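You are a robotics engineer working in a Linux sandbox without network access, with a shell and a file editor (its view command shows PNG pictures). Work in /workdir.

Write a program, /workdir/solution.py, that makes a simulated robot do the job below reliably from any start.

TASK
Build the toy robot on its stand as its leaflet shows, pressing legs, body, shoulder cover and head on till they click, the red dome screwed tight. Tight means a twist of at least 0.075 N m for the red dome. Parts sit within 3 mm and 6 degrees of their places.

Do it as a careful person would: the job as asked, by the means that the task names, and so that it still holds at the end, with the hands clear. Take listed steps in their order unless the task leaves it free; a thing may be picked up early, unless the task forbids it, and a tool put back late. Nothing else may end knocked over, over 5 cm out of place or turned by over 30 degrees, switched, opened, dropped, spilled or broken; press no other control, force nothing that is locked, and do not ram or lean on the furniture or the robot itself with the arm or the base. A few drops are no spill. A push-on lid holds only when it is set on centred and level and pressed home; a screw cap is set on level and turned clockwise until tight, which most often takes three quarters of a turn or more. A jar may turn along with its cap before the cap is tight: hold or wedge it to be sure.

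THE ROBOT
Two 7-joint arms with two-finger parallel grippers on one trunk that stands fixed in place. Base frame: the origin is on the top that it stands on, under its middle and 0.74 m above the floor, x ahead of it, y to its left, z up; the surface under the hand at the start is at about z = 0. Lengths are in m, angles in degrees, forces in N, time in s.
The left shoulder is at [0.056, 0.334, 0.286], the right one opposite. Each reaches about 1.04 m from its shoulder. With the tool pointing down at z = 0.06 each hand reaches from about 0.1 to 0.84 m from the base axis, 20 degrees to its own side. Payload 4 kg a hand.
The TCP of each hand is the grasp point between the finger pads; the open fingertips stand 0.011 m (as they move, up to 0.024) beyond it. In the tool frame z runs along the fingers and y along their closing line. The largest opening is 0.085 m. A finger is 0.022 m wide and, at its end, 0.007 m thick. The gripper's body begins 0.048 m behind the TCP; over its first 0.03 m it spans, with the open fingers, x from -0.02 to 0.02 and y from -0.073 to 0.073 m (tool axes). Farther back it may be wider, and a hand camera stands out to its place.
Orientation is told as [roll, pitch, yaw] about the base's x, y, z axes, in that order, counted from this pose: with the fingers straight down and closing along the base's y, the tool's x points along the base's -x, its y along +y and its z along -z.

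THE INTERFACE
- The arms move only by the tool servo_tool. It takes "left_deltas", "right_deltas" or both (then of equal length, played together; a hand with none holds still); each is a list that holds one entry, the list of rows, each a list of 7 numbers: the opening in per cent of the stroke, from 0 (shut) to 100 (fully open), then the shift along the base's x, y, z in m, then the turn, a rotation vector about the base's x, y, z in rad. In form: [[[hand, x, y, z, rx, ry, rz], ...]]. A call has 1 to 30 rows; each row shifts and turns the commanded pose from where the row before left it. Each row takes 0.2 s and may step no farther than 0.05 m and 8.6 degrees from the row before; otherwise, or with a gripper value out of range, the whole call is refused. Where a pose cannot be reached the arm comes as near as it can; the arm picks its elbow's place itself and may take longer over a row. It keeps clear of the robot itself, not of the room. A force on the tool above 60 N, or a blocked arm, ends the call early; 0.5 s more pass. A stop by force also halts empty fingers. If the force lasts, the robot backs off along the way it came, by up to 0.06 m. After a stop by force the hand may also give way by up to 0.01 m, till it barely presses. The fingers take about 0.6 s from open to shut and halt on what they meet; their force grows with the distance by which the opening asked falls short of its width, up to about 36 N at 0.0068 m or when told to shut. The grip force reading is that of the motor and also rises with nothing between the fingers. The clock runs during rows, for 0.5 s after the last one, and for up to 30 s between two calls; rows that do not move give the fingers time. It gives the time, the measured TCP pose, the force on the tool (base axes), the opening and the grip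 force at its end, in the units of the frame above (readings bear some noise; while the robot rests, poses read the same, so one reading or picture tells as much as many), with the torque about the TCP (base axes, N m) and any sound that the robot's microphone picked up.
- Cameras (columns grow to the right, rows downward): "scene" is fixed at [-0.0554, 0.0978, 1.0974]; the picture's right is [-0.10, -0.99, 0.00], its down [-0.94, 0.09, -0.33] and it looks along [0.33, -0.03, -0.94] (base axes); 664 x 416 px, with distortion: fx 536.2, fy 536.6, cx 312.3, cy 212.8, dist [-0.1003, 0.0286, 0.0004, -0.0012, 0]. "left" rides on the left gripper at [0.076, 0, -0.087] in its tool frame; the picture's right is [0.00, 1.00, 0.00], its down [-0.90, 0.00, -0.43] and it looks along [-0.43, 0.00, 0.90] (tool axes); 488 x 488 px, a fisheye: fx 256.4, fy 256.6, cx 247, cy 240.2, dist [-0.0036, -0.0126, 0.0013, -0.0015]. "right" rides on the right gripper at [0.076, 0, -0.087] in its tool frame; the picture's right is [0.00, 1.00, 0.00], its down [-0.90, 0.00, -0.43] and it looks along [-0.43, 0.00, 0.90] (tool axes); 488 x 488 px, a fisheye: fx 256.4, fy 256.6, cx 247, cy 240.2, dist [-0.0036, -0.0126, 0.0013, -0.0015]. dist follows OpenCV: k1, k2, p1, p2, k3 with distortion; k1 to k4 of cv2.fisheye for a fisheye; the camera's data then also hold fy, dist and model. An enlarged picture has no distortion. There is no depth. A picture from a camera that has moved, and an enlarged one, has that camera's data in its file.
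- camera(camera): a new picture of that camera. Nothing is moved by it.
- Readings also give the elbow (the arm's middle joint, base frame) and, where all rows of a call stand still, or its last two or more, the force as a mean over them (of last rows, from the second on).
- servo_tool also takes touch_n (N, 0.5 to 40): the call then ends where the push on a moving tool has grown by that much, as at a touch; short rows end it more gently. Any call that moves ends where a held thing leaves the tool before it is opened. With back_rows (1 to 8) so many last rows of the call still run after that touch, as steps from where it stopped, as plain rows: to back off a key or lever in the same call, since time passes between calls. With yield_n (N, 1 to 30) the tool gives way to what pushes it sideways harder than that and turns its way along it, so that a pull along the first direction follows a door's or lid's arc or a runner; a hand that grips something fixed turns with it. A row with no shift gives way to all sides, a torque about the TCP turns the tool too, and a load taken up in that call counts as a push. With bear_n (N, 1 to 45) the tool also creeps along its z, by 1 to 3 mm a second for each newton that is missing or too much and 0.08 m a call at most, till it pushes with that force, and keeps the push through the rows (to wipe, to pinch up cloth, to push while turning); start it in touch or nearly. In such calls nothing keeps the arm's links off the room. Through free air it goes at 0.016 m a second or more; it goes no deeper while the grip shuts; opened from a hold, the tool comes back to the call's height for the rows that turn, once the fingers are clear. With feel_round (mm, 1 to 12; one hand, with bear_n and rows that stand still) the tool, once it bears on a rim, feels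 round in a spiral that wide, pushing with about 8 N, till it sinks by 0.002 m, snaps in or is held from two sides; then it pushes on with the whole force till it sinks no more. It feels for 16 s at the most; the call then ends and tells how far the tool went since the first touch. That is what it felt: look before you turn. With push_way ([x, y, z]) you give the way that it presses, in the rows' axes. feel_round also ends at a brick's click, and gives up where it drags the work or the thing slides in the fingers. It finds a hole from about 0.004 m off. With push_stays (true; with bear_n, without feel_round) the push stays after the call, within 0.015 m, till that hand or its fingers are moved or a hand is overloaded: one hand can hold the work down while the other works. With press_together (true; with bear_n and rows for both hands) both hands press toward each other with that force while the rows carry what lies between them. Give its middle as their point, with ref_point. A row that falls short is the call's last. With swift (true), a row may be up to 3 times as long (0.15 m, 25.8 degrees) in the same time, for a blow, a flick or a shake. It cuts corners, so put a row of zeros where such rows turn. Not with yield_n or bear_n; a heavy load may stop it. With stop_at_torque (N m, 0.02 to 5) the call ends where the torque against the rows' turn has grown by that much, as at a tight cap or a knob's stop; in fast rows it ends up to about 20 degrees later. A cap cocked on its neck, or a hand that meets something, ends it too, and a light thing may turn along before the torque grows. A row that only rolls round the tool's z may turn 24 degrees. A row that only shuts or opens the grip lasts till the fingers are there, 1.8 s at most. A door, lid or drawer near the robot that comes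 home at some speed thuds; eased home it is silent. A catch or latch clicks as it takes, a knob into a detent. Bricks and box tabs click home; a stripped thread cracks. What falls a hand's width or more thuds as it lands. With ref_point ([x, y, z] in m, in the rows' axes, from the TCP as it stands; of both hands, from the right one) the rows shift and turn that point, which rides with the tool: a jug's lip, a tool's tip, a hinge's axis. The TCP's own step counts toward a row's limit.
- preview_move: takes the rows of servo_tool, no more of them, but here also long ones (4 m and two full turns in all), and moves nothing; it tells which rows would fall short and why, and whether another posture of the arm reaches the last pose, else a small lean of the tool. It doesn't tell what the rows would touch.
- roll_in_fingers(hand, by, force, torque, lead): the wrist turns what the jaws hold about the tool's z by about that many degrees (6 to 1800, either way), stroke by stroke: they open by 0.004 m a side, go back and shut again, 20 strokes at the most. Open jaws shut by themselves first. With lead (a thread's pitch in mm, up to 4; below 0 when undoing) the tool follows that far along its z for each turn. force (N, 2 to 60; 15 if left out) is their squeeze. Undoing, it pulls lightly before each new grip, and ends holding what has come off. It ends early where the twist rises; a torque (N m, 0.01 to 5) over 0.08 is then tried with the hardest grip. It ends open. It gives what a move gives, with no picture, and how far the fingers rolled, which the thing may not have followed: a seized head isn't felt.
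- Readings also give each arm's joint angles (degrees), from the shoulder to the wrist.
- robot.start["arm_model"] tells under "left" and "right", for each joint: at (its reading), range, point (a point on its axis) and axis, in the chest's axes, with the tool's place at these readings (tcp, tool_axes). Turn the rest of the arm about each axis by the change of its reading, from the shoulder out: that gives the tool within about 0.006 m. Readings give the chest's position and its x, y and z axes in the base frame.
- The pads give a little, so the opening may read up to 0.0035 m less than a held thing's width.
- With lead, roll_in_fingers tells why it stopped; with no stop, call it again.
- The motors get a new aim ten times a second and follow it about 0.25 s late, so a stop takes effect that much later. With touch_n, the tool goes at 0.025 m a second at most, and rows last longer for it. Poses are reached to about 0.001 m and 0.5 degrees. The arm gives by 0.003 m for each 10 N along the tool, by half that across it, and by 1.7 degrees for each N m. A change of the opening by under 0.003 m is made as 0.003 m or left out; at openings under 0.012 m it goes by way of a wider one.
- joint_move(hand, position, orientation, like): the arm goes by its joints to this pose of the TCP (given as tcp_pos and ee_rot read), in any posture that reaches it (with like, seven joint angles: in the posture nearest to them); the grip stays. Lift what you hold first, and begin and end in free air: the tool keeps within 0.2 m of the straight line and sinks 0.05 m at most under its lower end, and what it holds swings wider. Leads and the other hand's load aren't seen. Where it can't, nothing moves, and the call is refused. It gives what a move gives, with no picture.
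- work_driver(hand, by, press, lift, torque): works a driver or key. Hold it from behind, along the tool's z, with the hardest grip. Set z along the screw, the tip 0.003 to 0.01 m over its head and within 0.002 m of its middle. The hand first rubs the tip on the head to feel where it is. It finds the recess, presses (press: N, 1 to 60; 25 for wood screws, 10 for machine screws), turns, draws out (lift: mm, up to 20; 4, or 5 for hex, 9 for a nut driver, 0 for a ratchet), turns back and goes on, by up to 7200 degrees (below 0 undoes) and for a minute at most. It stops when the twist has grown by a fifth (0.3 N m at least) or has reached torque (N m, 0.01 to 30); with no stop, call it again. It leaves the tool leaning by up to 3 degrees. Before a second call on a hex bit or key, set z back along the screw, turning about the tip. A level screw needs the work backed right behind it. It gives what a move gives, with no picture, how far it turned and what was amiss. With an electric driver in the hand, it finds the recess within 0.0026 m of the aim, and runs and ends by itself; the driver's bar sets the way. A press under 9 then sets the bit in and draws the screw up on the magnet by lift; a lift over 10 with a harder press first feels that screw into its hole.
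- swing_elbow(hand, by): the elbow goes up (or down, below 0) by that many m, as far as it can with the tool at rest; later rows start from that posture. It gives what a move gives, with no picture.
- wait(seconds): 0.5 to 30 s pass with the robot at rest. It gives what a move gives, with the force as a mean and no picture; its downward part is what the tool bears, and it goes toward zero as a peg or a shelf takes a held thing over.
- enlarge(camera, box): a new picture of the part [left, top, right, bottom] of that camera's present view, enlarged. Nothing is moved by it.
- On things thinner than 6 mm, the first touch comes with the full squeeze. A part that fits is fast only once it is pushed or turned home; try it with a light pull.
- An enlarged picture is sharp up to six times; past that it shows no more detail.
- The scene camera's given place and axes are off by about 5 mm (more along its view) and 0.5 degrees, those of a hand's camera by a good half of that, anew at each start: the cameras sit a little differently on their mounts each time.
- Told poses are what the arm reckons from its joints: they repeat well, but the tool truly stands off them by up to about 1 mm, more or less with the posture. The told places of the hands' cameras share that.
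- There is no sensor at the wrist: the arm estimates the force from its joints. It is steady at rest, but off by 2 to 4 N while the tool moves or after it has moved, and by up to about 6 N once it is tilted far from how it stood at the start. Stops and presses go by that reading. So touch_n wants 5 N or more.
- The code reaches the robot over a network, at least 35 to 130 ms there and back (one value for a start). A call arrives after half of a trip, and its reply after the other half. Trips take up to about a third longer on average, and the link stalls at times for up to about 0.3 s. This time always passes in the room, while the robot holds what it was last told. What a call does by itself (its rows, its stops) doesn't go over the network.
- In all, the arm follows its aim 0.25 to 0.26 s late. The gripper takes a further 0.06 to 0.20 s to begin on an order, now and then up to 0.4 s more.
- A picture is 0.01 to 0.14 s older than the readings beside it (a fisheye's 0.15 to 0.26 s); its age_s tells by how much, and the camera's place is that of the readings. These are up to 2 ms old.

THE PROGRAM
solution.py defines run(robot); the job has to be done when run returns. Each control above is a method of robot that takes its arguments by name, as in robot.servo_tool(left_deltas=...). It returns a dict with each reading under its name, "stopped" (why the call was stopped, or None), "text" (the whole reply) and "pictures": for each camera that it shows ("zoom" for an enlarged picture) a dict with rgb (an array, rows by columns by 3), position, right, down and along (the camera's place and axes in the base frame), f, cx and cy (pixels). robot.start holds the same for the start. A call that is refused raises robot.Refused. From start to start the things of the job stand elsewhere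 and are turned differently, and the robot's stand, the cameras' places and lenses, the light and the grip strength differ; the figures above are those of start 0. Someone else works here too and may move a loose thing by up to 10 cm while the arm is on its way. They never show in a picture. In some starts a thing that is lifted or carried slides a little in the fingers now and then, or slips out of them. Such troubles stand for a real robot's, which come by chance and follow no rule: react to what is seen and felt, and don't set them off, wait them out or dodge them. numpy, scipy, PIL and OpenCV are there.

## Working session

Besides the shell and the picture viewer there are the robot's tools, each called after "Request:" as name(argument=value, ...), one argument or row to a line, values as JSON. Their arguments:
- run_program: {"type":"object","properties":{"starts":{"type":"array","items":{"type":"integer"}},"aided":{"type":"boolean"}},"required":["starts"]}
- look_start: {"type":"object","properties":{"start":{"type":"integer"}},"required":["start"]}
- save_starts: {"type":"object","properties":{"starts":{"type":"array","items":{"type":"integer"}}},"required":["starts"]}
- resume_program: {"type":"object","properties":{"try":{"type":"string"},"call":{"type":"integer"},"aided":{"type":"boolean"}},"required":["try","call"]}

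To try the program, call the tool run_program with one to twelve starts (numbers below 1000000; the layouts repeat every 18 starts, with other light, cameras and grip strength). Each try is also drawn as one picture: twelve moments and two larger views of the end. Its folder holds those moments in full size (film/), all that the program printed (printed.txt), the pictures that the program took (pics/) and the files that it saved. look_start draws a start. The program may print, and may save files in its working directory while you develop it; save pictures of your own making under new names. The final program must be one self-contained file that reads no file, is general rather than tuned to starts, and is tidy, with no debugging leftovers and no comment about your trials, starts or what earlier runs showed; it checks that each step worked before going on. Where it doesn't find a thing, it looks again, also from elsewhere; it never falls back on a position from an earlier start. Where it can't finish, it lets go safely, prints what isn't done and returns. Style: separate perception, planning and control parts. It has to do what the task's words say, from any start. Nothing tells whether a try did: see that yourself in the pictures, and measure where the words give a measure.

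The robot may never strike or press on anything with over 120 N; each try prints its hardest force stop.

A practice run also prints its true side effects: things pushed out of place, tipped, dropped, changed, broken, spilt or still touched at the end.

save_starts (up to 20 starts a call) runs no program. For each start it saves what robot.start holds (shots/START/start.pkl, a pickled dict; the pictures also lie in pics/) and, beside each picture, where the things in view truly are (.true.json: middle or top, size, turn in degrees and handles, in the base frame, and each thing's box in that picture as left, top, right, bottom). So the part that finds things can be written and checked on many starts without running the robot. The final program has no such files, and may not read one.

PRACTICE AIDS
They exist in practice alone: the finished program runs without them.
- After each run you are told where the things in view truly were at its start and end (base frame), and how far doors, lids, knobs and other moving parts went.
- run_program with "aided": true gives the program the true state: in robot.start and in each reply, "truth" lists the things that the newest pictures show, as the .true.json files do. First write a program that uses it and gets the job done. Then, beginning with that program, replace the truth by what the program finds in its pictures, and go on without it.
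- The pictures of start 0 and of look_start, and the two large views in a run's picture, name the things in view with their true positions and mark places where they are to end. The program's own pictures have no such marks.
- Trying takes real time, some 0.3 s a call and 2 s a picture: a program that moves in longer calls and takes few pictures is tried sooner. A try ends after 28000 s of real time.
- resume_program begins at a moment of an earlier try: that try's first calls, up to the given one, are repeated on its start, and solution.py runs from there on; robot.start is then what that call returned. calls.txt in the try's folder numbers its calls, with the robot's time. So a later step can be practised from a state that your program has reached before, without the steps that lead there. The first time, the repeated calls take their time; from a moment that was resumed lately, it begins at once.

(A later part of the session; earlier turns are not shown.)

View /workdir/pics/m0.png

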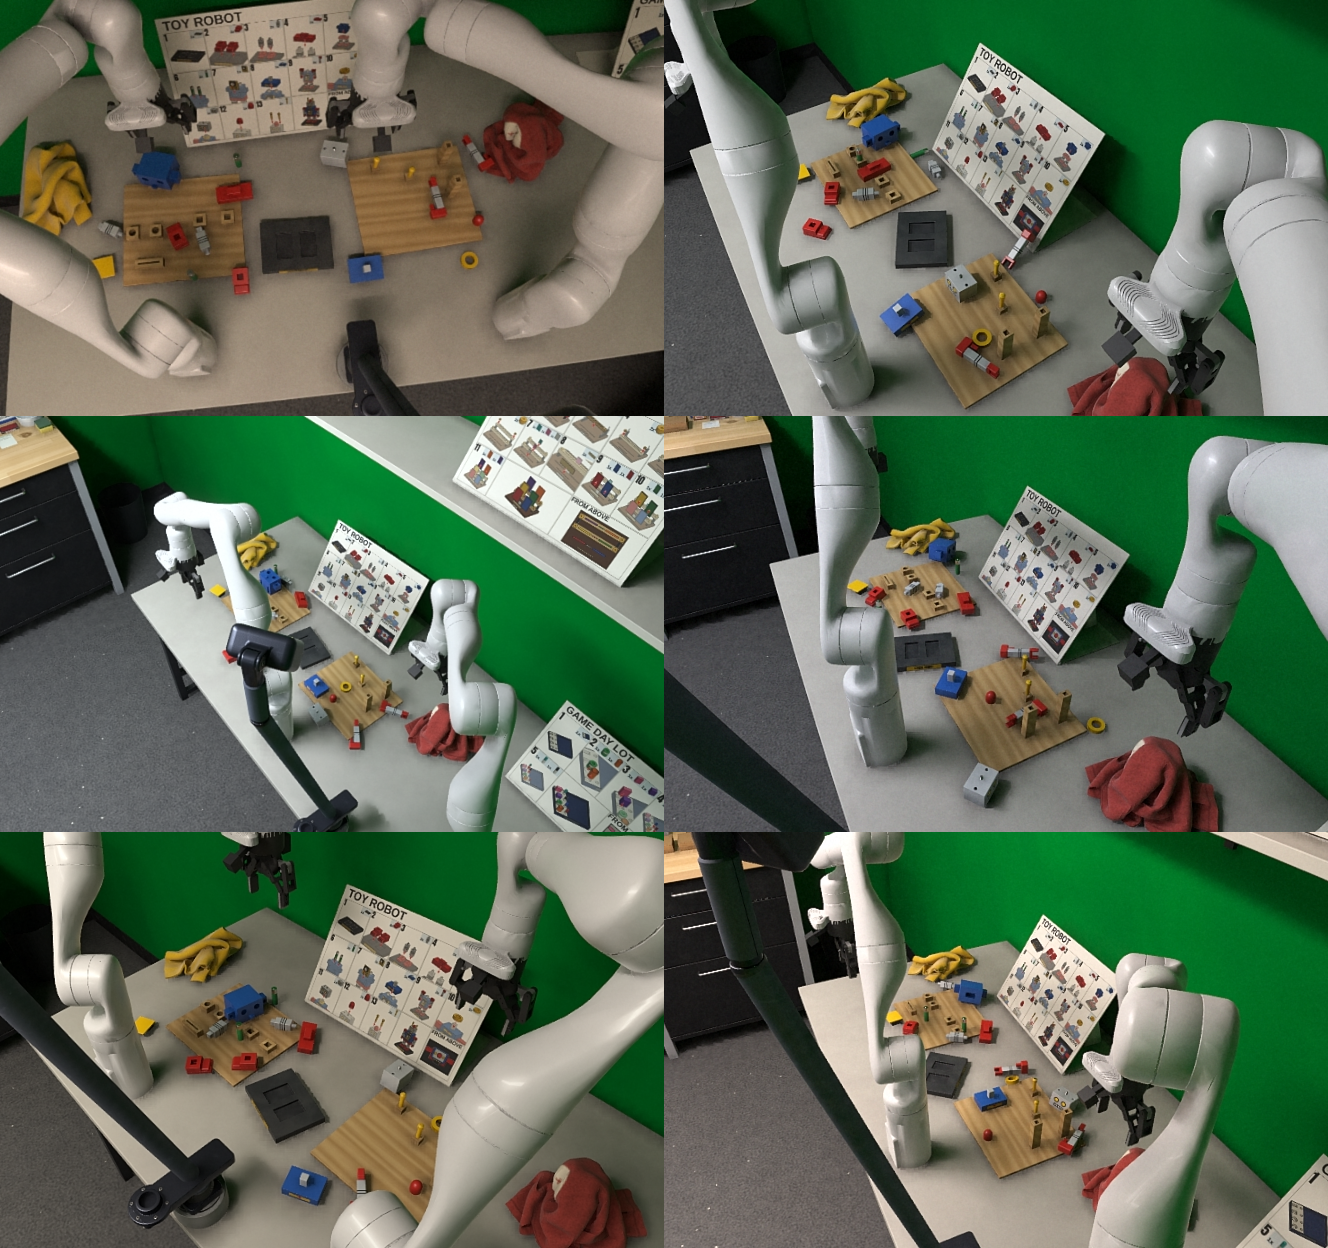

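View /workdir/pics/m1.png

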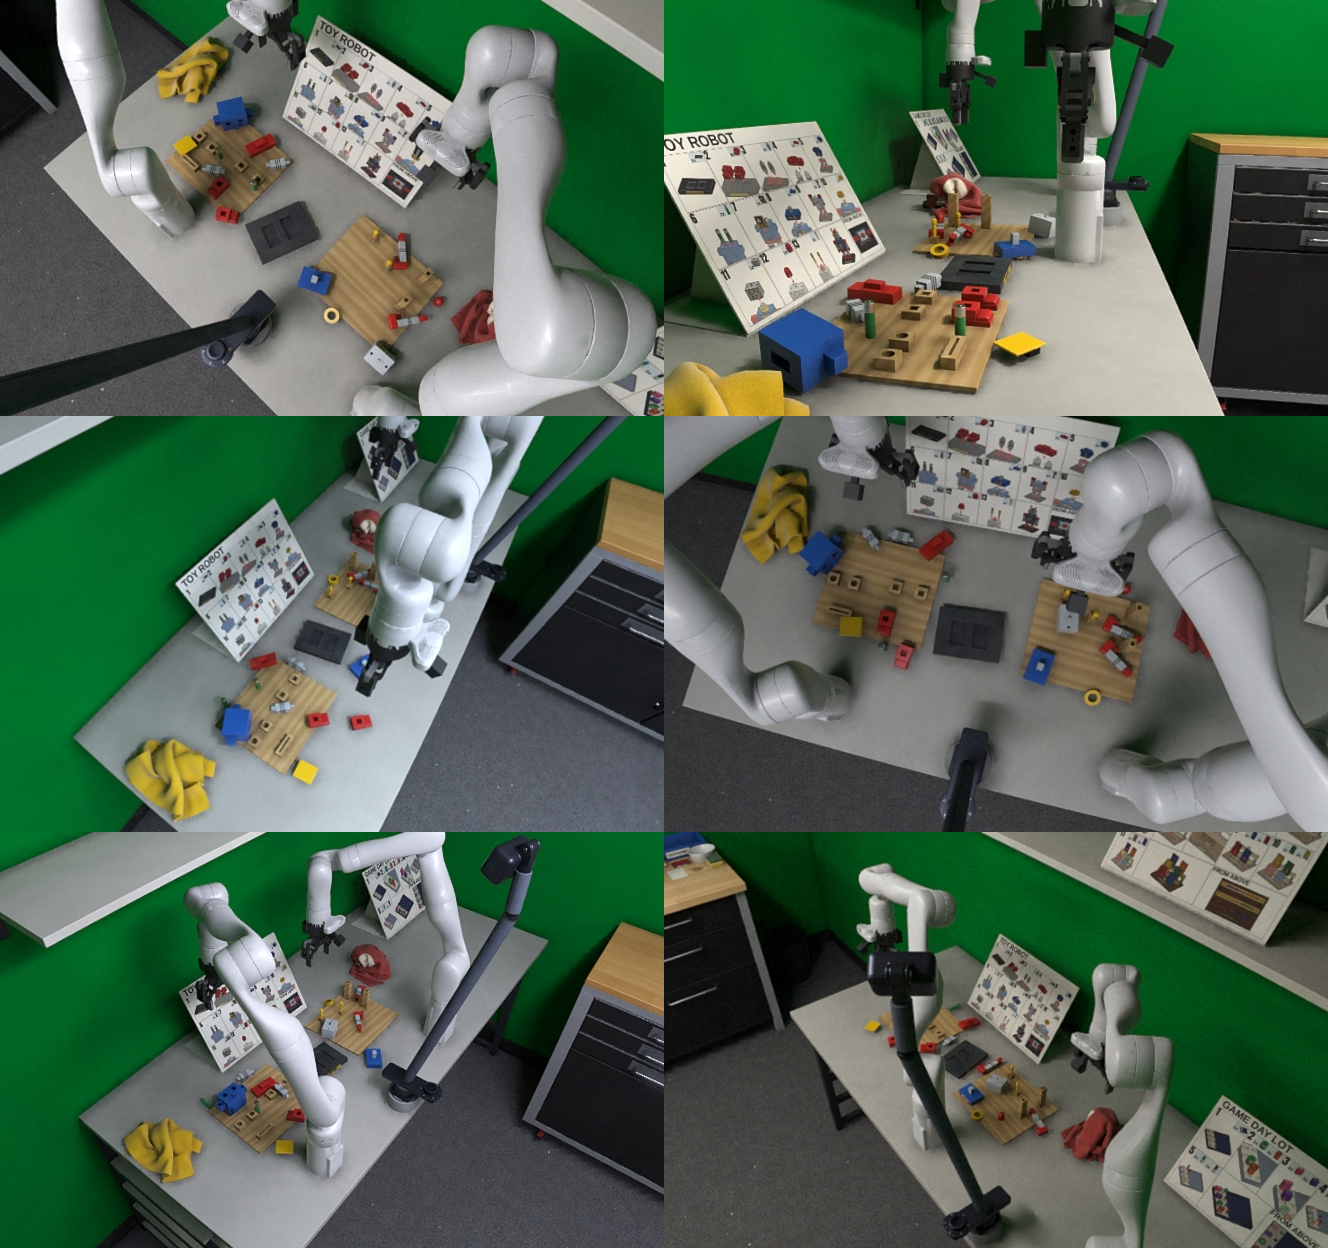

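View /workdir/pics/m2.png

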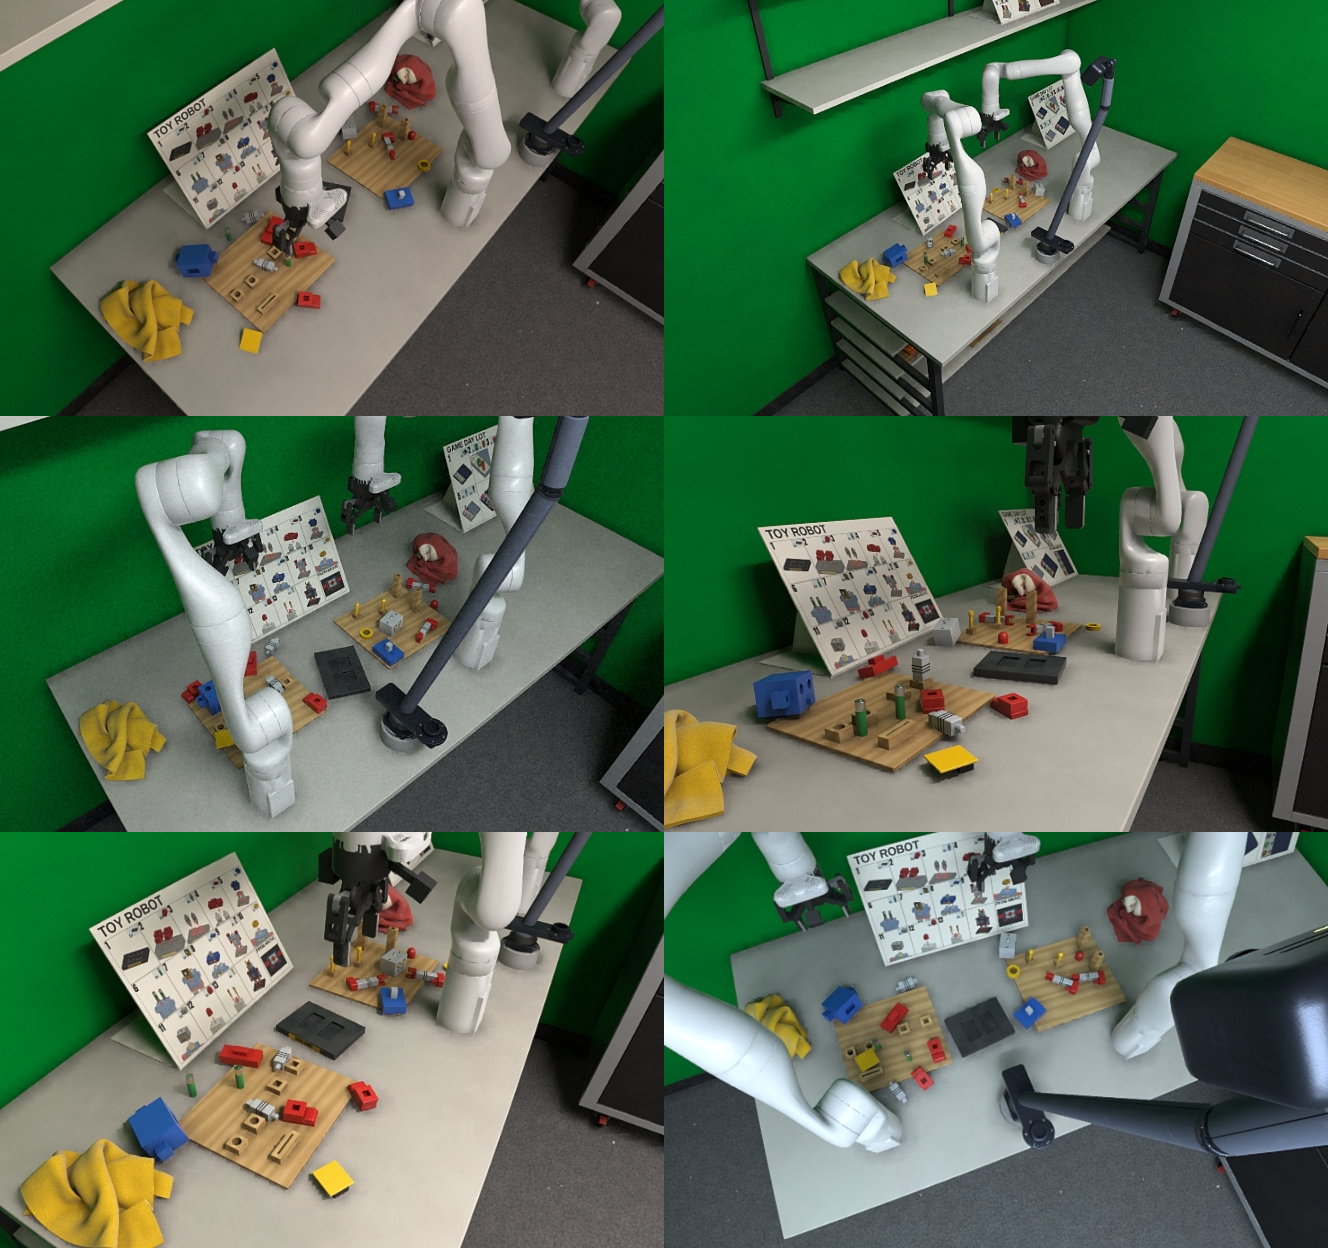

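```bash
cd /workdir; cat > tools_truth.py <<'E'
import json,glob,collections,pickle
rows=collections.defaultdict(list)
for s in range(18):
    seen=[]
    for c in ['scene','left','right']:
        for t in json.load(open(f'shots/{s}/pics/000_{c}.true.json'))['things']:
            k=(t['name'],tuple(t.get('centre',t.get('top',[]))))
            if k in seen: continue
            seen.append(k); t.pop('box',None); rows[t['name']].append((s,t))
for n,l in rows.items():
    print(n, l[0][1].get('size'), set(k for _,t in l for k in t))
    for s,t in l: print('  ',s,t.get('centre'),t.get('yaw'),t.get('tilt'),t.get('foot_top_z'), {k:v for k,v in t.items() if k not in('name','centre','yaw','tilt','foot_top_z','size')} or '')
E
python3 tools_truth.py
```

```text
robot stand [0.15, 0.11, 0.018] {'centre', 'name', 'yaw', 'foot_top_z', 'size', 'tilt'}
   0 [0.259, 0.104, 0.009] -91.0 0 [0.0, 0.018] 
   1 [0.332, 0.549, 0.009] -120.0 0 [0.0, 0.018] 
   2 [0.325, 0.54, 0.009] -99.0 0 [0.0, 0.018] 
   3 [0.231, 0.547, 0.009] -19.0 0 [0.0, 0.018] 
   4 [0.253, 0.053, 0.009] -107.0 0 [0.0, 0.018] 
   5 [0.221, 0.546, 0.009] 50.0 0 [0.0, 0.018] 
   6 [0.213, 0.104, 0.009] 158.0 0 [0.0, 0.018] 
   7 [0.235, 0.5, 0.009] -90.0 0 [0.0, 0.018] 
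   8 [0.286, 0.49, 0.009] 11.0 0 [0.0, 0.018] 
   9 [0.271, 0.066, 0.009] -84.0 0 [0.0, 0.018] 
   10 [0.292, 0.04, 0.009] -96.0 0 [0.0, 0.018] 
   11 [0.329, 0.543, 0.009] 12.0 0 [0.0, 0.018] 
   12 [0.362, 0.55, 0.009] -152.0 0 [0.0, 0.018] 
   13 [0.285, 0.05, 0.009] -90.0 0 [0.0, 0.018] 
   14 [0.229, -0.01, 0.009] -24.0 0 [0.0, 0.018] 
   15 [0.227, 0.537, 0.009] 12.0 0 [0.0, 0.018] 
   16 [0.299, 0.517, 0.009] 171.0 0 [0.0, 0.018] 
   17 [0.226, 0.021, 0.009] 96.0 0 [0.0, 0.018] 
robot foot [0.032, 0.056, 0.024] {'centre', 'name', 'yaw', 'foot_top_z', 'size', 'tilt'}
   0 [0.194, 0.225, 0.018] -91.0 13 [0.0, 0.036] 
   0 [0.305, 0.355, 0.021] 111.0 0 [0.009, 0.033] 
   1 [0.144, 0.7, 0.012] 40.0 0 [0.0, 0.024] 
   1 [0.215, 0.779, 0.021] -30.0 0 [0.009, 0.033] 
   2 [0.096, 0.675, 0.012] 174.0 0 [0.0, 0.024] 
   2 [0.189, 0.734, 0.017] -60.0 10 [0.0, 0.035] 
   3 [0.246, 0.667, 0.021] 4.0 0 [0.009, 0.033] 
   3 [0.195, 0.811, 0.018] -66.0 12 [0.0, 0.037] 
   4 [0.265, 0.192, 0.021] -135.0 0 [0.009, 0.033] 
   4 [0.19, 0.258, 0.017] 44.0 11 [0.0, 0.035] 
   5 [0.142, 0.704, 0.012] -9.0 0 [0.0, 0.024] 
   5 [0.216, 0.769, 0.021] 141.0 0 [0.009, 0.033] 
   6 [0.151, 0.232, 0.021] 32.0 0 [0.009, 0.033] 
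   6 [0.187, 0.304, 0.021] -89.0 0 [0.009, 0.033] 
   7 [0.2, 0.645, 0.021] -90.0 0 [0.009, 0.033] 
   7 [0.2, 0.705, 0.021] -90.0 0 [0.009, 0.033] 
   8 [0.065, 0.651, 0.012] -44.0 0 [0.0, 0.024] 
   8 [0.163, 0.711, 0.021] -46.0 0 [0.009, 0.033] 
   9 [0.187, 0.196, 0.017] -97.0 10 [0.0, 0.034] 
   9 [0.25, 0.255, 0.021] -90.0 0 [0.009, 0.033] 
   10 [0.201, 0.149, 0.017] 79.0 23 [0.0, 0.034] 
   10 [0.214, 0.26, 0.021] 118.0 0 [0.009, 0.033] 
   11 [0.259, 0.655, 0.019] -126.0 15 [0.0, 0.038] 
   11 [0.189, 0.759, 0.017] 73.0 11 [0.0, 0.035] 
   12 [0.284, 0.698, 0.021] -35.0 0 [0.009, 0.033] 
   12 [0.184, 0.795, 0.017] -51.0 9 [0.0, 0.034] 
   13 [0.253, 0.177, 0.021] -28.0 0 [0.009, 0.033] 
   13 [0.223, 0.254, 0.021] 127.0 0 [0.009, 0.033] 
   14 [0.19, 0.109, 0.021] 96.0 0 [0.009, 0.033] 
   14 [0.408, 0.327, 0.012] -175.0 0 [0.0, 0.024] 
   15 [0.172, 0.707, 0.012] 63.0 0 [0.0, 0.024] 
   15 [0.272, 0.763, 0.021] 40.0 0 [0.009, 0.033] 
   16 [0.142, 0.648, 0.018] 54.0 11 [0.0, 0.036] 
   16 [0.214, 0.744, 0.021] -72.0 0 [0.009, 0.033] 
   17 [0.2, 0.145, 0.021] -90.0 0 [0.009, 0.033] 
   17 [0.146, 0.201, 0.018] 108.0 12 [0.0, 0.037] 
robot hip block [0.078, 0.034, 0.028] {'centre', 'name', 'yaw', 'foot_top_z', 'size', 'tilt'}
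   0 [0.389, 0.227, 0.023] -87.0 0 [0.009, 0.037] 
   1 [0.336, 0.802, 0.023] 5.0 0 [0.009, 0.037] 
   2 [0.445, 0.732, 0.022] -115.0 16 [0.0, 0.045] 
   3 [0.406, 0.668, 0.023] 75.0 0 [0.009, 0.037] 
   4 [0.417, 0.152, 0.021] -143.0 11 [0.0, 0.041] 
   5 [0.41, 0.657, 0.022] -120.0 11 [0.0, 0.043] 
   6 [0.348, 0.31, 0.023] -17.0 0 [0.009, 0.037] 
   7 [0.365, 0.651, 0.023] -6.0 0 [0.009, 0.037] 
   8 [0.395, 0.648, 0.022] 45.0 12 [0.0, 0.044] 
   9 [0.455, 0.192, 0.021] 146.0 9 [0.0, 0.041] 
   10 [0.363, 0.237, 0.023] -101.0 0 [0.009, 0.037] 
   11 [0.458, 0.677, 0.02] 176.0 9 [0.0, 0.041] 
   12 [0.384, 0.712, 0.023] 109.0 0 [0.009, 0.037] 
   13 [0.4, 0.158, 0.022] 116.0 11 [0.0, 0.044] 
   14 [0.395, 0.164, 0.022] -33.0 11 [0.0, 0.043] 
   15 [0.45, 0.675, 0.02] -83.0 18 [0.0, 0.04] 
   16 [0.387, 0.674, 0.023] 16.0 0 [0.009, 0.037] 
   17 [0.323, 0.219, 0.023] -53.0 0 [0.009, 0.037] 
green battery [0.014, 0.014, 0.05] {'centre', 'name', 'yaw', 'foot_top_z', 'size', 'tilt'}
   0 [0.464, 0.215, 0.025] -154.0 0 [0.0, 0.05] 
   0 [0.212, 0.322, 0.034] 119.0 0 [0.009, 0.059] 
   1 [0.32, 0.849, 0.034] -143.0 0 [0.009, 0.059] 
   1 [0.465, 0.807, 0.007] -90.0 90 [-0.001, 0.015] 
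   2 [0.457, 0.915, 0.025] 13.0 0 [0.0, 0.05] 
   2 [0.263, 0.765, 0.034] -32.0 0 [0.009, 0.059] 
   3 [0.464, 0.838, 0.025] -10.0 0 [0.0, 0.05] 
   3 [0.187, 0.742, 0.025] -101.0 0 [0.0, 0.05] 
   4 [0.457, 0.307, 0.025] -47.0 0 [0.0, 0.05] 
   4 [0.31, 0.262, 0.034] -1.0 0 [0.009, 0.059] 
   5 [0.275, 0.793, 0.034] 154.0 0 [0.009, 0.059] 
   5 [0.356, 0.694, 0.034] 100.0 0 [0.009, 0.059] 
   6 [0.254, 0.368, 0.034] -40.0 0 [0.009, 0.059] 
   6 [0.252, 0.236, 0.034] 145.0 0 [0.009, 0.059] 
   7 [0.203, 0.769, 0.034] -162.0 0 [0.009, 0.059] 
   7 [0.32, 0.781, 0.034] -23.0 0 [0.009, 0.059] 
   8 [0.402, 0.812, 0.025] -29.0 0 [0.0, 0.05] 
   8 [0.36, 0.72, 0.034] -161.0 0 [0.009, 0.059] 
   9 [0.194, 0.246, 0.025] 18.0 0 [0.0, 0.05] 
   9 [0.385, 0.149, 0.025] 179.0 0 [0.0, 0.05] 
   10 [0.319, 0.316, 0.034] 67.0 0 [0.009, 0.059] 
   10 [0.469, 0.389, 0.007] 86.0 90 [-0.003, 0.017] 
   11 [0.302, 0.758, 0.034] -94.0 0 [0.009, 0.059] 
   11 [0.477, 0.796, 0.007] -90.0 90 [-0.003, 0.017] 
   12 [0.46, 0.798, 0.025] 53.0 0 [0.0, 0.05] 
   12 [0.289, 0.754, 0.034] 116.0 0 [0.009, 0.059] 
   13 [0.344, 0.361, 0.034] 115.0 0 [0.009, 0.059] 
   13 [0.303, 0.187, 0.034] 14.0 0 [0.009, 0.059] 
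   14 [0.216, 0.224, 0.034] -38.0 0 [0.009, 0.059] 
   14 [0.173, 0.215, 0.034] 95.0 0 [0.009, 0.059] 
   15 [0.288, 0.819, 0.034] 153.0 0 [0.009, 0.059] 
   15 [0.3, 0.886, 0.034] -67.0 0 [0.009, 0.059] 
   16 [0.346, 0.735, 0.034] -156.0 0 [0.009, 0.059] 
   16 [0.414, 0.789, 0.025] 160.0 0 [0.0, 0.05] 
   17 [0.262, 0.279, 0.034] -15.0 0 [0.009, 0.059] 
   17 [0.206, 0.215, 0.034] -60.0 0 [0.009, 0.059] 
robot chest panel [0.044, 0.018, 0.05] {'centre', 'name', 'yaw', 'foot_top_z', 'size', 'tilt'}
   0 [0.251, 0.517, 0.009] -172.0 90 [0.0, 0.018] 
   1 [0.173, 0.898, 0.009] 177.0 90 [0.0, 0.018] 
   2 [0.223, 0.966, 0.009] 12.0 90 [0.0, 0.018] 
   3 [0.166, 0.887, 0.009] 28.0 90 [0.0, 0.018] 
   4 [0.168, 0.458, 0.009] 112.0 90 [0.0, 0.018] 
   5 [0.185, 0.847, 0.009] 6.0 90 [0.0, 0.018] 
   6 [0.21, 0.457, 0.019] 82.0 92 [0.009, 0.028] 
   7 [0.126, 0.774, 0.009] -40.0 90 [0.0, 0.018] 
   8 [0.119, 0.841, 0.009] -84.0 90 [0.0, 0.018] 
   9 [0.222, 0.328, 0.018] -168.0 91 [0.008, 0.028] 
   10 [0.172, 0.364, 0.009] 128.0 90 [0.0, 0.018] 
   11 [0.161, 0.88, 0.009] 116.0 90 [0.0, 0.018] 
   12 [0.218, 0.956, 0.006] 26.0 63 [-0.013, 0.025] 
   13 [0.219, 0.458, 0.006] 56.0 63 [-0.013, 0.025] 
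   14 [0.229, 0.337, 0.019] 156.0 93 [0.008, 0.03] 
   15 [0.158, 0.893, 0.009] -29.0 90 [0.0, 0.018] 
   16 [0.107, 0.829, 0.009] -117.0 90 [0.0, 0.018] 
   17 [0.236, 0.315, 0.018] 13.0 89 [0.008, 0.028] 
robot arm [0.034, 0.024, 0.09] {'centre', 'name', 'yaw', 'foot_top_z', 'size', 'tilt'}
   0 [0.33, -0.204, 0.02] -85.0 92 [0.007, 0.034] 
   0 [0.433, -0.328, 0.013] 111.0 91 [-0.002, 0.028] 
   1 [0.485, 0.4, 0.025] -169.0 55 [-0.015, 0.065] 
   1 [0.281, 0.237, 0.02] -160.0 92 [0.007, 0.034] 
   2 [0.233, 0.175, 0.017] -37.0 99 [-0.002, 0.036] 
   2 [0.391, 0.166, 0.016] -146.0 84 [0.0, 0.033] 
   3 [0.343, 0.258, 0.02] 99.0 92 [0.007, 0.034] 
   3 [0.435, 0.434, 0.017] -126.0 95 [-0.002, 0.037] 
   4 [0.204, -0.191, 0.017] -46.0 98 [-0.002, 0.037] 
   4 [0.44, -0.3, 0.017] -75.0 86 [0.002, 0.032] 
   5 [0.413, 0.197, 0.02] -59.0 92 [0.007, 0.034] 
   5 [0.4, 0.482, 0.016] -20.0 88 [-0.003, 0.035] 
   6 [0.26, -0.262, 0.018] -127.0 88 [0.004, 0.032] 
   6 [0.373, -0.145, 0.018] -48.0 88 [0.004, 0.032] 
   7 [0.308, 0.309, 0.023] -6.0 85 [0.001, 0.045] 
   7 [0.374, 0.251, 0.02] -167.0 92 [0.007, 0.034] 
   8 [0.321, 0.185, 0.02] 148.0 92 [0.007, 0.034] 
   8 [0.264, 0.222, 0.02] -82.0 92 [0.007, 0.034] 
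   9 [0.364, -0.27, 0.02] 169.0 92 [0.007, 0.034] 
   9 [0.298, -0.271, 0.02] 146.0 92 [0.007, 0.034] 
   10 [0.295, -0.194, 0.02] 43.0 92 [0.007, 0.034] 
   10 [0.382, -0.321, 0.018] 25.0 99 [-0.002, 0.038] 
   11 [0.342, 0.175, 0.017] -9.0 99 [-0.002, 0.036] 
   11 [0.387, 0.461, 0.011] -88.0 92 [-0.002, 0.025] 
   12 [0.442, 0.16, 0.013] 126.0 88 [-0.005, 0.031] 
   12 [0.329, 0.276, 0.02] 53.0 92 [0.007, 0.034] 
   13 [0.308, -0.215, 0.02] -126.0 92 [0.007, 0.034] 
   13 [0.435, -0.322, 0.018] -42.0 97 [-0.002, 0.037] 
   14 [0.188, -0.284, 0.02] 20.0 92 [0.007, 0.034] 
   14 [0.34, -0.422, 0.011] 124.0 92 [-0.002, 0.025] 
   15 [0.277, 0.302, 0.02] -22.0 92 [0.007, 0.034] 
   15 [0.415, 0.264, 0.02] 93.0 92 [0.007, 0.034] 
   16 [0.172, 0.231, 0.017] -66.0 98 [-0.002, 0.037] 
   16 [0.285, 0.321, 0.02] 137.0 92 [0.007, 0.034] 
   17 [0.249, -0.298, 0.02] -13.0 92 [0.007, 0.034] 
   17 [0.262, -0.225, 0.02] -41.0 92 [0.007, 0.034] 
robot collar [0.036, 0.036, 0.01] {'centre', 'name', 'yaw', 'foot_top_z', 'size', 'tilt'}
   0 [0.187, -0.258, 0.005] -131.0 0 [0.0, 0.01] 
   1 [0.307, 0.271, 0.014] 8.0 0 [0.009, 0.019] 
   2 [0.325, 0.327, 0.014] 172.0 0 [0.009, 0.019] 
   3 [0.465, 0.178, 0.005] -98.0 0 [0.0, 0.01] 
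   4 [0.435, -0.207, 0.014] 146.0 0 [0.009, 0.019] 
   5 [0.384, 0.444, 0.011] 166.0 21 [-0.002, 0.024] 
   6 [0.147, -0.125, 0.01] 165.0 18 [-0.001, 0.022] 
   7 [0.331, 0.391, 0.012] 13.0 24 [-0.002, 0.025] 
   8 [0.389, 0.258, 0.014] -137.0 0 [0.009, 0.019] 
   9 [0.201, -0.234, 0.011] -178.0 20 [0.0, 0.022] 
   10 [0.449, -0.216, 0.012] -20.0 26 [-0.002, 0.027] 
   11 [0.214, 0.307, 0.014] 67.0 0 [0.009, 0.019] 
   12 [0.217, 0.269, 0.014] -111.0 0 [0.009, 0.019] 
   13 [0.455, -0.214, 0.01] 21.0 16 [-0.001, 0.021] 
   14 [0.289, -0.15, 0.014] 41.0 0 [0.009, 0.019] 
   15 [0.199, 0.18, 0.005] -101.0 0 [0.0, 0.01] 
   16 [0.136, 0.137, 0.005] -169.0 0 [0.0, 0.01] 
   17 [0.342, -0.12, 0.014] -71.0 0 [0.009, 0.019] 
robot antenna [0.012, 0.012, 0.052] {'centre', 'name', 'yaw', 'foot_top_z', 'size', 'tilt'}
   0 [0.418, -0.087, 0.037] -87.0 0 [0.011, 0.063] 
   0 [0.387, -0.159, 0.037] -87.0 0 [0.011, 0.063] 
   1 [0.41, 0.375, 0.037] -90.0 0 [0.011, 0.063] 
   1 [0.375, 0.305, 0.037] -90.0 0 [0.011, 0.063] 
   2 [0.41, 0.375, 0.037] -90.0 0 [0.011, 0.063] 
   2 [0.375, 0.305, 0.037] -90.0 0 [0.011, 0.063] 
   3 [0.41, 0.375, 0.037] -90.0 0 [0.011, 0.063] 
   3 [0.375, 0.305, 0.037] -90.0 0 [0.011, 0.063] 
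   4 [0.41, -0.125, 0.037] -90.0 0 [0.011, 0.063] 
   4 [0.375, -0.195, 0.037] -90.0 0 [0.011, 0.063] 
   5 [0.41, 0.375, 0.037] -90.0 0 [0.011, 0.063] 
   5 [0.375, 0.305, 0.037] -90.0 0 [0.011, 0.063] 
   6 [0.36, -0.075, 0.037] -90.0 0 [0.011, 0.063] 
   6 [0.325, -0.145, 0.037] -90.0 0 [0.011, 0.063] 
   7 [0.36, 0.325, 0.037] -90.0 0 [0.011, 0.063] 
   7 [0.325, 0.255, 0.037] -90.0 0 [0.011, 0.063] 
   8 [0.36, 0.326, 0.037] -89.0 0 [0.011, 0.063] 
   8 [0.327, 0.255, 0.037] -89.0 0 [0.011, 0.063] 
   9 [0.41, -0.125, 0.037] -90.0 0 [0.011, 0.063] 
   9 [0.375, -0.195, 0.037] -90.0 0 [0.011, 0.063] 
   10 [0.414, -0.126, 0.037] -90.0 0 [0.011, 0.063] 
   10 [0.379, -0.197, 0.037] -90.0 0 [0.011, 0.063] 
   11 [0.41, 0.375, 0.037] -90.0 0 [0.011, 0.063] 
   11 [0.375, 0.305, 0.037] -90.0 0 [0.011, 0.063] 
   12 [0.41, 0.375, 0.037] -90.0 0 [0.011, 0.063] 
   12 [0.375, 0.305, 0.037] -90.0 0 [0.011, 0.063] 
   13 [0.41, -0.125, 0.037] -90.0 0 [0.011, 0.063] 
   13 [0.375, -0.195, 0.037] -90.0 0 [0.011, 0.063] 
   14 [0.36, -0.175, 0.037] -90.0 0 [0.011, 0.063] 
   14 [0.325, -0.245, 0.037] -90.0 0 [0.011, 0.063] 
   15 [0.423, 0.382, 0.037] -89.0 0 [0.011, 0.063] 
   15 [0.389, 0.311, 0.037] -89.0 0 [0.011, 0.063] 
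   16 [0.373, 0.323, 0.037] -91.0 0 [0.011, 0.063] 
   16 [0.337, 0.253, 0.037] -91.0 0 [0.011, 0.063] 
   17 [0.36, -0.175, 0.037] -90.0 0 [0.011, 0.063] 
   17 [0.325, -0.245, 0.037] -90.0 0 [0.011, 0.063] 
robot leg [0.021, 0.021, 0.062] {'centre', 'name', 'yaw', 'foot_top_z', 'size', 'tilt'}
   0 [0.287, 0.299, 0.02] 11.0 90 [0.009, 0.03] 
   0 [0.335, 0.5, 0.012] 62.0 86 [-0.001, 0.025] 
   1 [0.282, 0.733, 0.02] 139.0 90 [0.009, 0.03] 
   1 [0.467, 0.729, 0.011] -9.0 90 [0.0, 0.021] 
   2 [0.306, 0.734, 0.02] 125.0 90 [0.009, 0.03] 
   2 [0.461, 0.857, 0.011] -78.0 90 [0.0, 0.021] 
   3 [0.301, 0.797, 0.02] 23.0 90 [0.009, 0.03] 
   3 [0.367, 0.753, 0.02] 53.0 90 [0.009, 0.03] 
   4 [0.407, 0.221, 0.02] 117.0 90 [0.009, 0.03] 
   4 [0.288, 0.316, 0.02] -169.0 90 [0.009, 0.03] 
   5 [0.32, 0.667, 0.02] -107.0 90 [0.009, 0.03] 
   5 [0.406, 0.948, 0.014] 48.0 90 [0.0, 0.028] 
   6 [0.34, 0.237, 0.02] 139.0 90 [0.009, 0.03] 
   6 [0.213, 0.348, 0.02] -51.0 90 [0.009, 0.03] 
   7 [0.293, 0.6, 0.021] 71.0 86 [0.008, 0.034] 
   7 [0.361, 0.727, 0.02] -36.0 90 [0.009, 0.03] 
   8 [0.31, 0.603, 0.014] -90.0 90 [0.0, 0.028] 
   8 [0.263, 0.735, 0.02] 40.0 90 [0.009, 0.03] 
   9 [0.433, 0.343, 0.02] 26.0 90 [0.009, 0.03] 
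   9 [0.457, 0.279, 0.011] -113.0 90 [0.0, 0.021] 
   10 [0.31, 0.215, 0.02] -5.0 90 [0.009, 0.03] 
   10 [0.448, 0.233, 0.011] 18.0 90 [0.0, 0.021] 
   11 [0.345, 0.643, 0.011] -84.0 90 [0.0, 0.021] 
   11 [0.267, 0.816, 0.02] 20.0 90 [0.009, 0.03] 
   12 [0.457, 0.714, 0.015] 0.0 99 [-0.002, 0.032] 
   12 [0.326, 0.797, 0.02] 18.0 90 [0.009, 0.03] 
   13 [0.306, 0.268, 0.02] 60.0 90 [0.009, 0.03] 
   13 [0.407, 0.275, 0.02] 127.0 90 [0.009, 0.03] 
   14 [0.296, 0.156, 0.02] -178.0 90 [0.009, 0.03] 
   14 [0.413, 0.081, 0.011] -65.0 90 [0.0, 0.021] 
   15 [0.334, 0.703, 0.042] -90.0 0 [0.011, 0.073] 
   15 [0.21, 0.82, 0.02] 175.0 90 [0.009, 0.03] 
   16 [0.313, 0.642, 0.02] -70.0 90 [0.009, 0.03] 
   16 [0.274, 0.77, 0.02] 0.0 90 [0.009, 0.03] 
   17 [0.136, 0.267, 0.012] -161.0 86 [-0.001, 0.025] 
   17 [0.408, 0.162, 0.011] -11.0 90 [0.0, 0.021] 
robot body [0.106, 0.056, 0.07] {'centre', 'name', 'yaw', 'foot_top_z', 'size', 'tilt'}
   0 [0.453, 0.392, 0.03] -108.0 86 [-0.001, 0.061] 
   1 [0.402, 0.899, 0.037] 8.0 90 [0.009, 0.065] 
   2 [0.392, 0.86, 0.044] -90.0 0 [0.009, 0.079] 
   3 [0.459, 0.932, 0.033] 41.0 90 [-0.006, 0.071] 
   4 [0.372, 0.318, 0.037] -9.0 90 [0.009, 0.065] 
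   5 [0.445, 0.847, 0.033] 153.0 102 [-0.011, 0.077] 
   6 [0.356, 0.421, 0.037] -32.0 90 [0.009, 0.065] 
   7 [0.359, 0.878, 0.035] -21.0 84 [-0.005, 0.074] 
   8 [0.331, 0.846, 0.037] 120.0 90 [0.009, 0.065] 
   9 [0.367, 0.435, 0.034] -27.0 85 [-0.005, 0.073] 
   10 [0.393, 0.345, 0.044] -93.0 0 [0.009, 0.079] 
   11 [0.429, 0.934, 0.033] 40.0 90 [-0.006, 0.071] 
   12 [0.458, 0.905, 0.033] 39.0 98 [-0.01, 0.076] 
   13 [0.447, 0.433, 0.033] 78.0 95 [-0.008, 0.073] 
   14 [0.337, 0.292, 0.044] -89.0 0 [0.009, 0.079] 
   15 [0.448, 0.879, 0.034] -60.0 85 [-0.005, 0.073] 
   16 [0.391, 0.901, 0.029] 153.0 106 [-0.008, 0.066] 
   17 [0.4, 0.337, 0.034] 126.0 107 [-0.011, 0.078] 
robot shoulder cover [0.07, 0.05, 0.042] {'centre', 'name', 'yaw', 'foot_top_z', 'size', 'tilt'}
   0 [0.189, -0.034, 0.025] -88.0 11 [0.0, 0.051] 
   1 [0.201, 0.395, 0.029] 7.0 12 [0.0, 0.057] 
   2 [0.25, 0.385, 0.03] -90.0 0 [0.009, 0.051] 
   3 [0.246, 0.413, 0.03] -136.0 0 [0.009, 0.051] 
   4 [0.153, -0.109, 0.021] -66.0 0 [0.0, 0.042] 
   5 [0.296, 0.396, 0.03] -2.0 0 [0.009, 0.051] 
   6 [0.178, -0.041, 0.03] -67.0 0 [0.009, 0.051] 
   7 [0.184, 0.364, 0.03] 29.0 0 [0.009, 0.051] 
   8 [0.139, 0.501, 0.021] -110.0 0 [0.0, 0.042] 
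   9 [0.236, -0.102, 0.03] -8.0 0 [0.009, 0.051] 
   10 [0.165, -0.085, 0.021] 129.0 0 [0.0, 0.042] 
   11 [0.25, 0.385, 0.03] -90.0 0 [0.009, 0.051] 
   12 [0.199, 0.412, 0.028] 58.0 11 [0.0, 0.057] 
   13 [0.244, -0.079, 0.03] 156.0 0 [0.009, 0.051] 
   14 [0.198, -0.146, 0.03] -1.0 0 [0.009, 0.051] 
   15 [0.228, 0.392, 0.03] 93.0 0 [0.009, 0.051] 
   16 [0.203, 0.36, 0.03] -61.0 0 [0.009, 0.051] 
   17 [0.212, -0.11, 0.03] 111.0 12 [0.0, 0.059] 
```

```bash
cd /workdir; cat > solution.py <<'E'
import numpy as np
from PIL import Image
def run(robot):
    r=robot.enlarge(camera="scene", box=[80,0,300,190])
    print(r['text']); print({k:(v if k!='rgb' else v.shape) for k,v in r['pictures']['zoom'].items()})
    for b in ([90,20,200,110],[170,20,280,110],[110,80,220,170],[190,80,300,170]):
        robot.enlarge(camera="scene", box=b)
    print([m for m in dir(robot) if not m.startswith('_')])
E
```

```text
(no output)
```

Request:
run_program(
  starts=[16],
  aided=true,
)

```text
start 16: the program ran to its end; ended at 0 s after 5 calls; force stops 0; side effects: none; picture: runs/002_start16/film.png
truly, at the start (base frame, m): robot stand middle [0.299, 0.517, 0.009], turned 171.0 degrees; robot foot middle [0.142, 0.648, 0.018], turned 54.0 degrees; robot foot middle [0.214, 0.744, 0.021], turned -72.0 degrees; robot hip block middle [0.387, 0.674, 0.023], turned 16.0 degrees; green battery middle [0.346, 0.735, 0.034], turned -156.0 degrees; green battery middle [0.414, 0.789, 0.025], turned 160.0 degrees; robot chest panel middle [0.107, 0.829, 0.009], turned -117.0 degrees; robot arm middle [0.172, 0.231, 0.017], turned -66.0 degrees; robot arm middle [0.285, 0.321, 0.02], turned 137.0 degrees; robot collar middle [0.136, 0.137, 0.005],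 turned -169.0 degrees; robot antenna middle [0.373, 0.323, 0.037], turned -91.0 degrees; robot antenna middle [0.337, 0.253, 0.037], turned -91.0 degrees; robot leg middle [0.313, 0.642, 0.02], turned -70.0 degrees; robot leg middle [0.274, 0.77, 0.02], turned 0.0 degrees; robot body middle [0.391, 0.901, 0.029], turned 153.0 degrees; robot shoulder cover middle [0.203, 0.36, 0.03], turned -61.0 degrees
truly, at the end (base frame, m): robot stand middle [0.299, 0.517, 0.009], turned 171.0 degrees; robot foot middle [0.142, 0.648, 0.018], turned 54.0 degrees; robot foot middle [0.214, 0.744, 0.021], turned -72.0 degrees; robot hip block middle [0.387, 0.674, 0.023], turned 16.0 degrees; green battery middle [0.346, 0.735, 0.034], turned -156.0 degrees; green battery middle [0.414, 0.789, 0.025], turned 160.0 degrees; robot chest panel middle [0.107, 0.829, 0.009], turned -117.0 degrees; robot arm middle [0.172, 0.231, 0.017], turned -66.0 degrees; robot arm middle [0.285, 0.321, 0.02], turned 137.0 degrees; robot collar middle [0.136, 0.137, 0.005], turned -169.0 degrees; robot antenna middle [0.373, 0.323, 0.037], turned -91.0 degrees; robot antenna middle [0.337, 0.253, 0.037], turned -91.0 degrees; robot leg middle [0.313, 0.642, 0.02], turned -70.0 degrees; robot leg middle [0.274, 0.77, 0.02], turned 0.0 degrees; robot body middle [0.391, 0.901, 0.029], turned 153.0 degrees; robot shoulder cover middle [0.203, 0.36, 0.03], turned -61.0 degrees
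2.10 times; it has an f, cx and cy of its own
{'position': array([-0.0763,  1.2289,  0.6634]), 'right': array([-0.8704, -0.4924,  0.    ]), 'down': array([-0.3228,  0.5705, -0.7552]), 'along': array([ 0.3718, -0.6573, -0.6555]), 'f': 1048.1, 'cx': 597.3, 'cy': 462.8, 'age_s': 0.023, 'rgb': (415, 664, 3)}
['Refused', 'start']
```

```bash
cd /workdir; ls -R runs; cat runs/*/printed.txt runs/*/calls.txt
```

```text
runs:
002_start16

runs/002_start16:
calls.txt
film
film.png
pics
printed.txt
solution.py

runs/002_start16/film:
00_0s.png
01_0s.png
02_0s.png
03_0s.png
04_0s.png
05_0s.png
06_0s.png
07_0s.png
08_0s.png
09_0s.png
10_0s.png
11_0s.png

runs/002_start16/pics:
000_left.json
000_left.png
000_right.json
000_right.png
000_scene.json
000_scene.png
001_zoom.json
001_zoom.png
002_zoom.json
002_zoom.png
003_zoom.json
003_zoom.png
004_zoom.json
004_zoom.png
005_zoom.json
005_zoom.png
2.10 times; it has an f, cx and cy of its own
{'position': array([-0.0763,  1.2289,  0.6634]), 'right': array([-0.8704, -0.4924,  0.    ]), 'down': array([-0.3228,  0.5705, -0.7552]), 'along': array([ 0.3718, -0.6573, -0.6555]), 'f': 1048.1, 'cx': 597.3, 'cy': 462.8, 'age_s': 0.023, 'rgb': (415, 664, 3)}
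['Refused', 'start']
1 0.1 s enlarge
2 0.1 s enlarge
3 0.2 s enlarge
4 0.2 s enlarge
5 0.3 s enlarge
```

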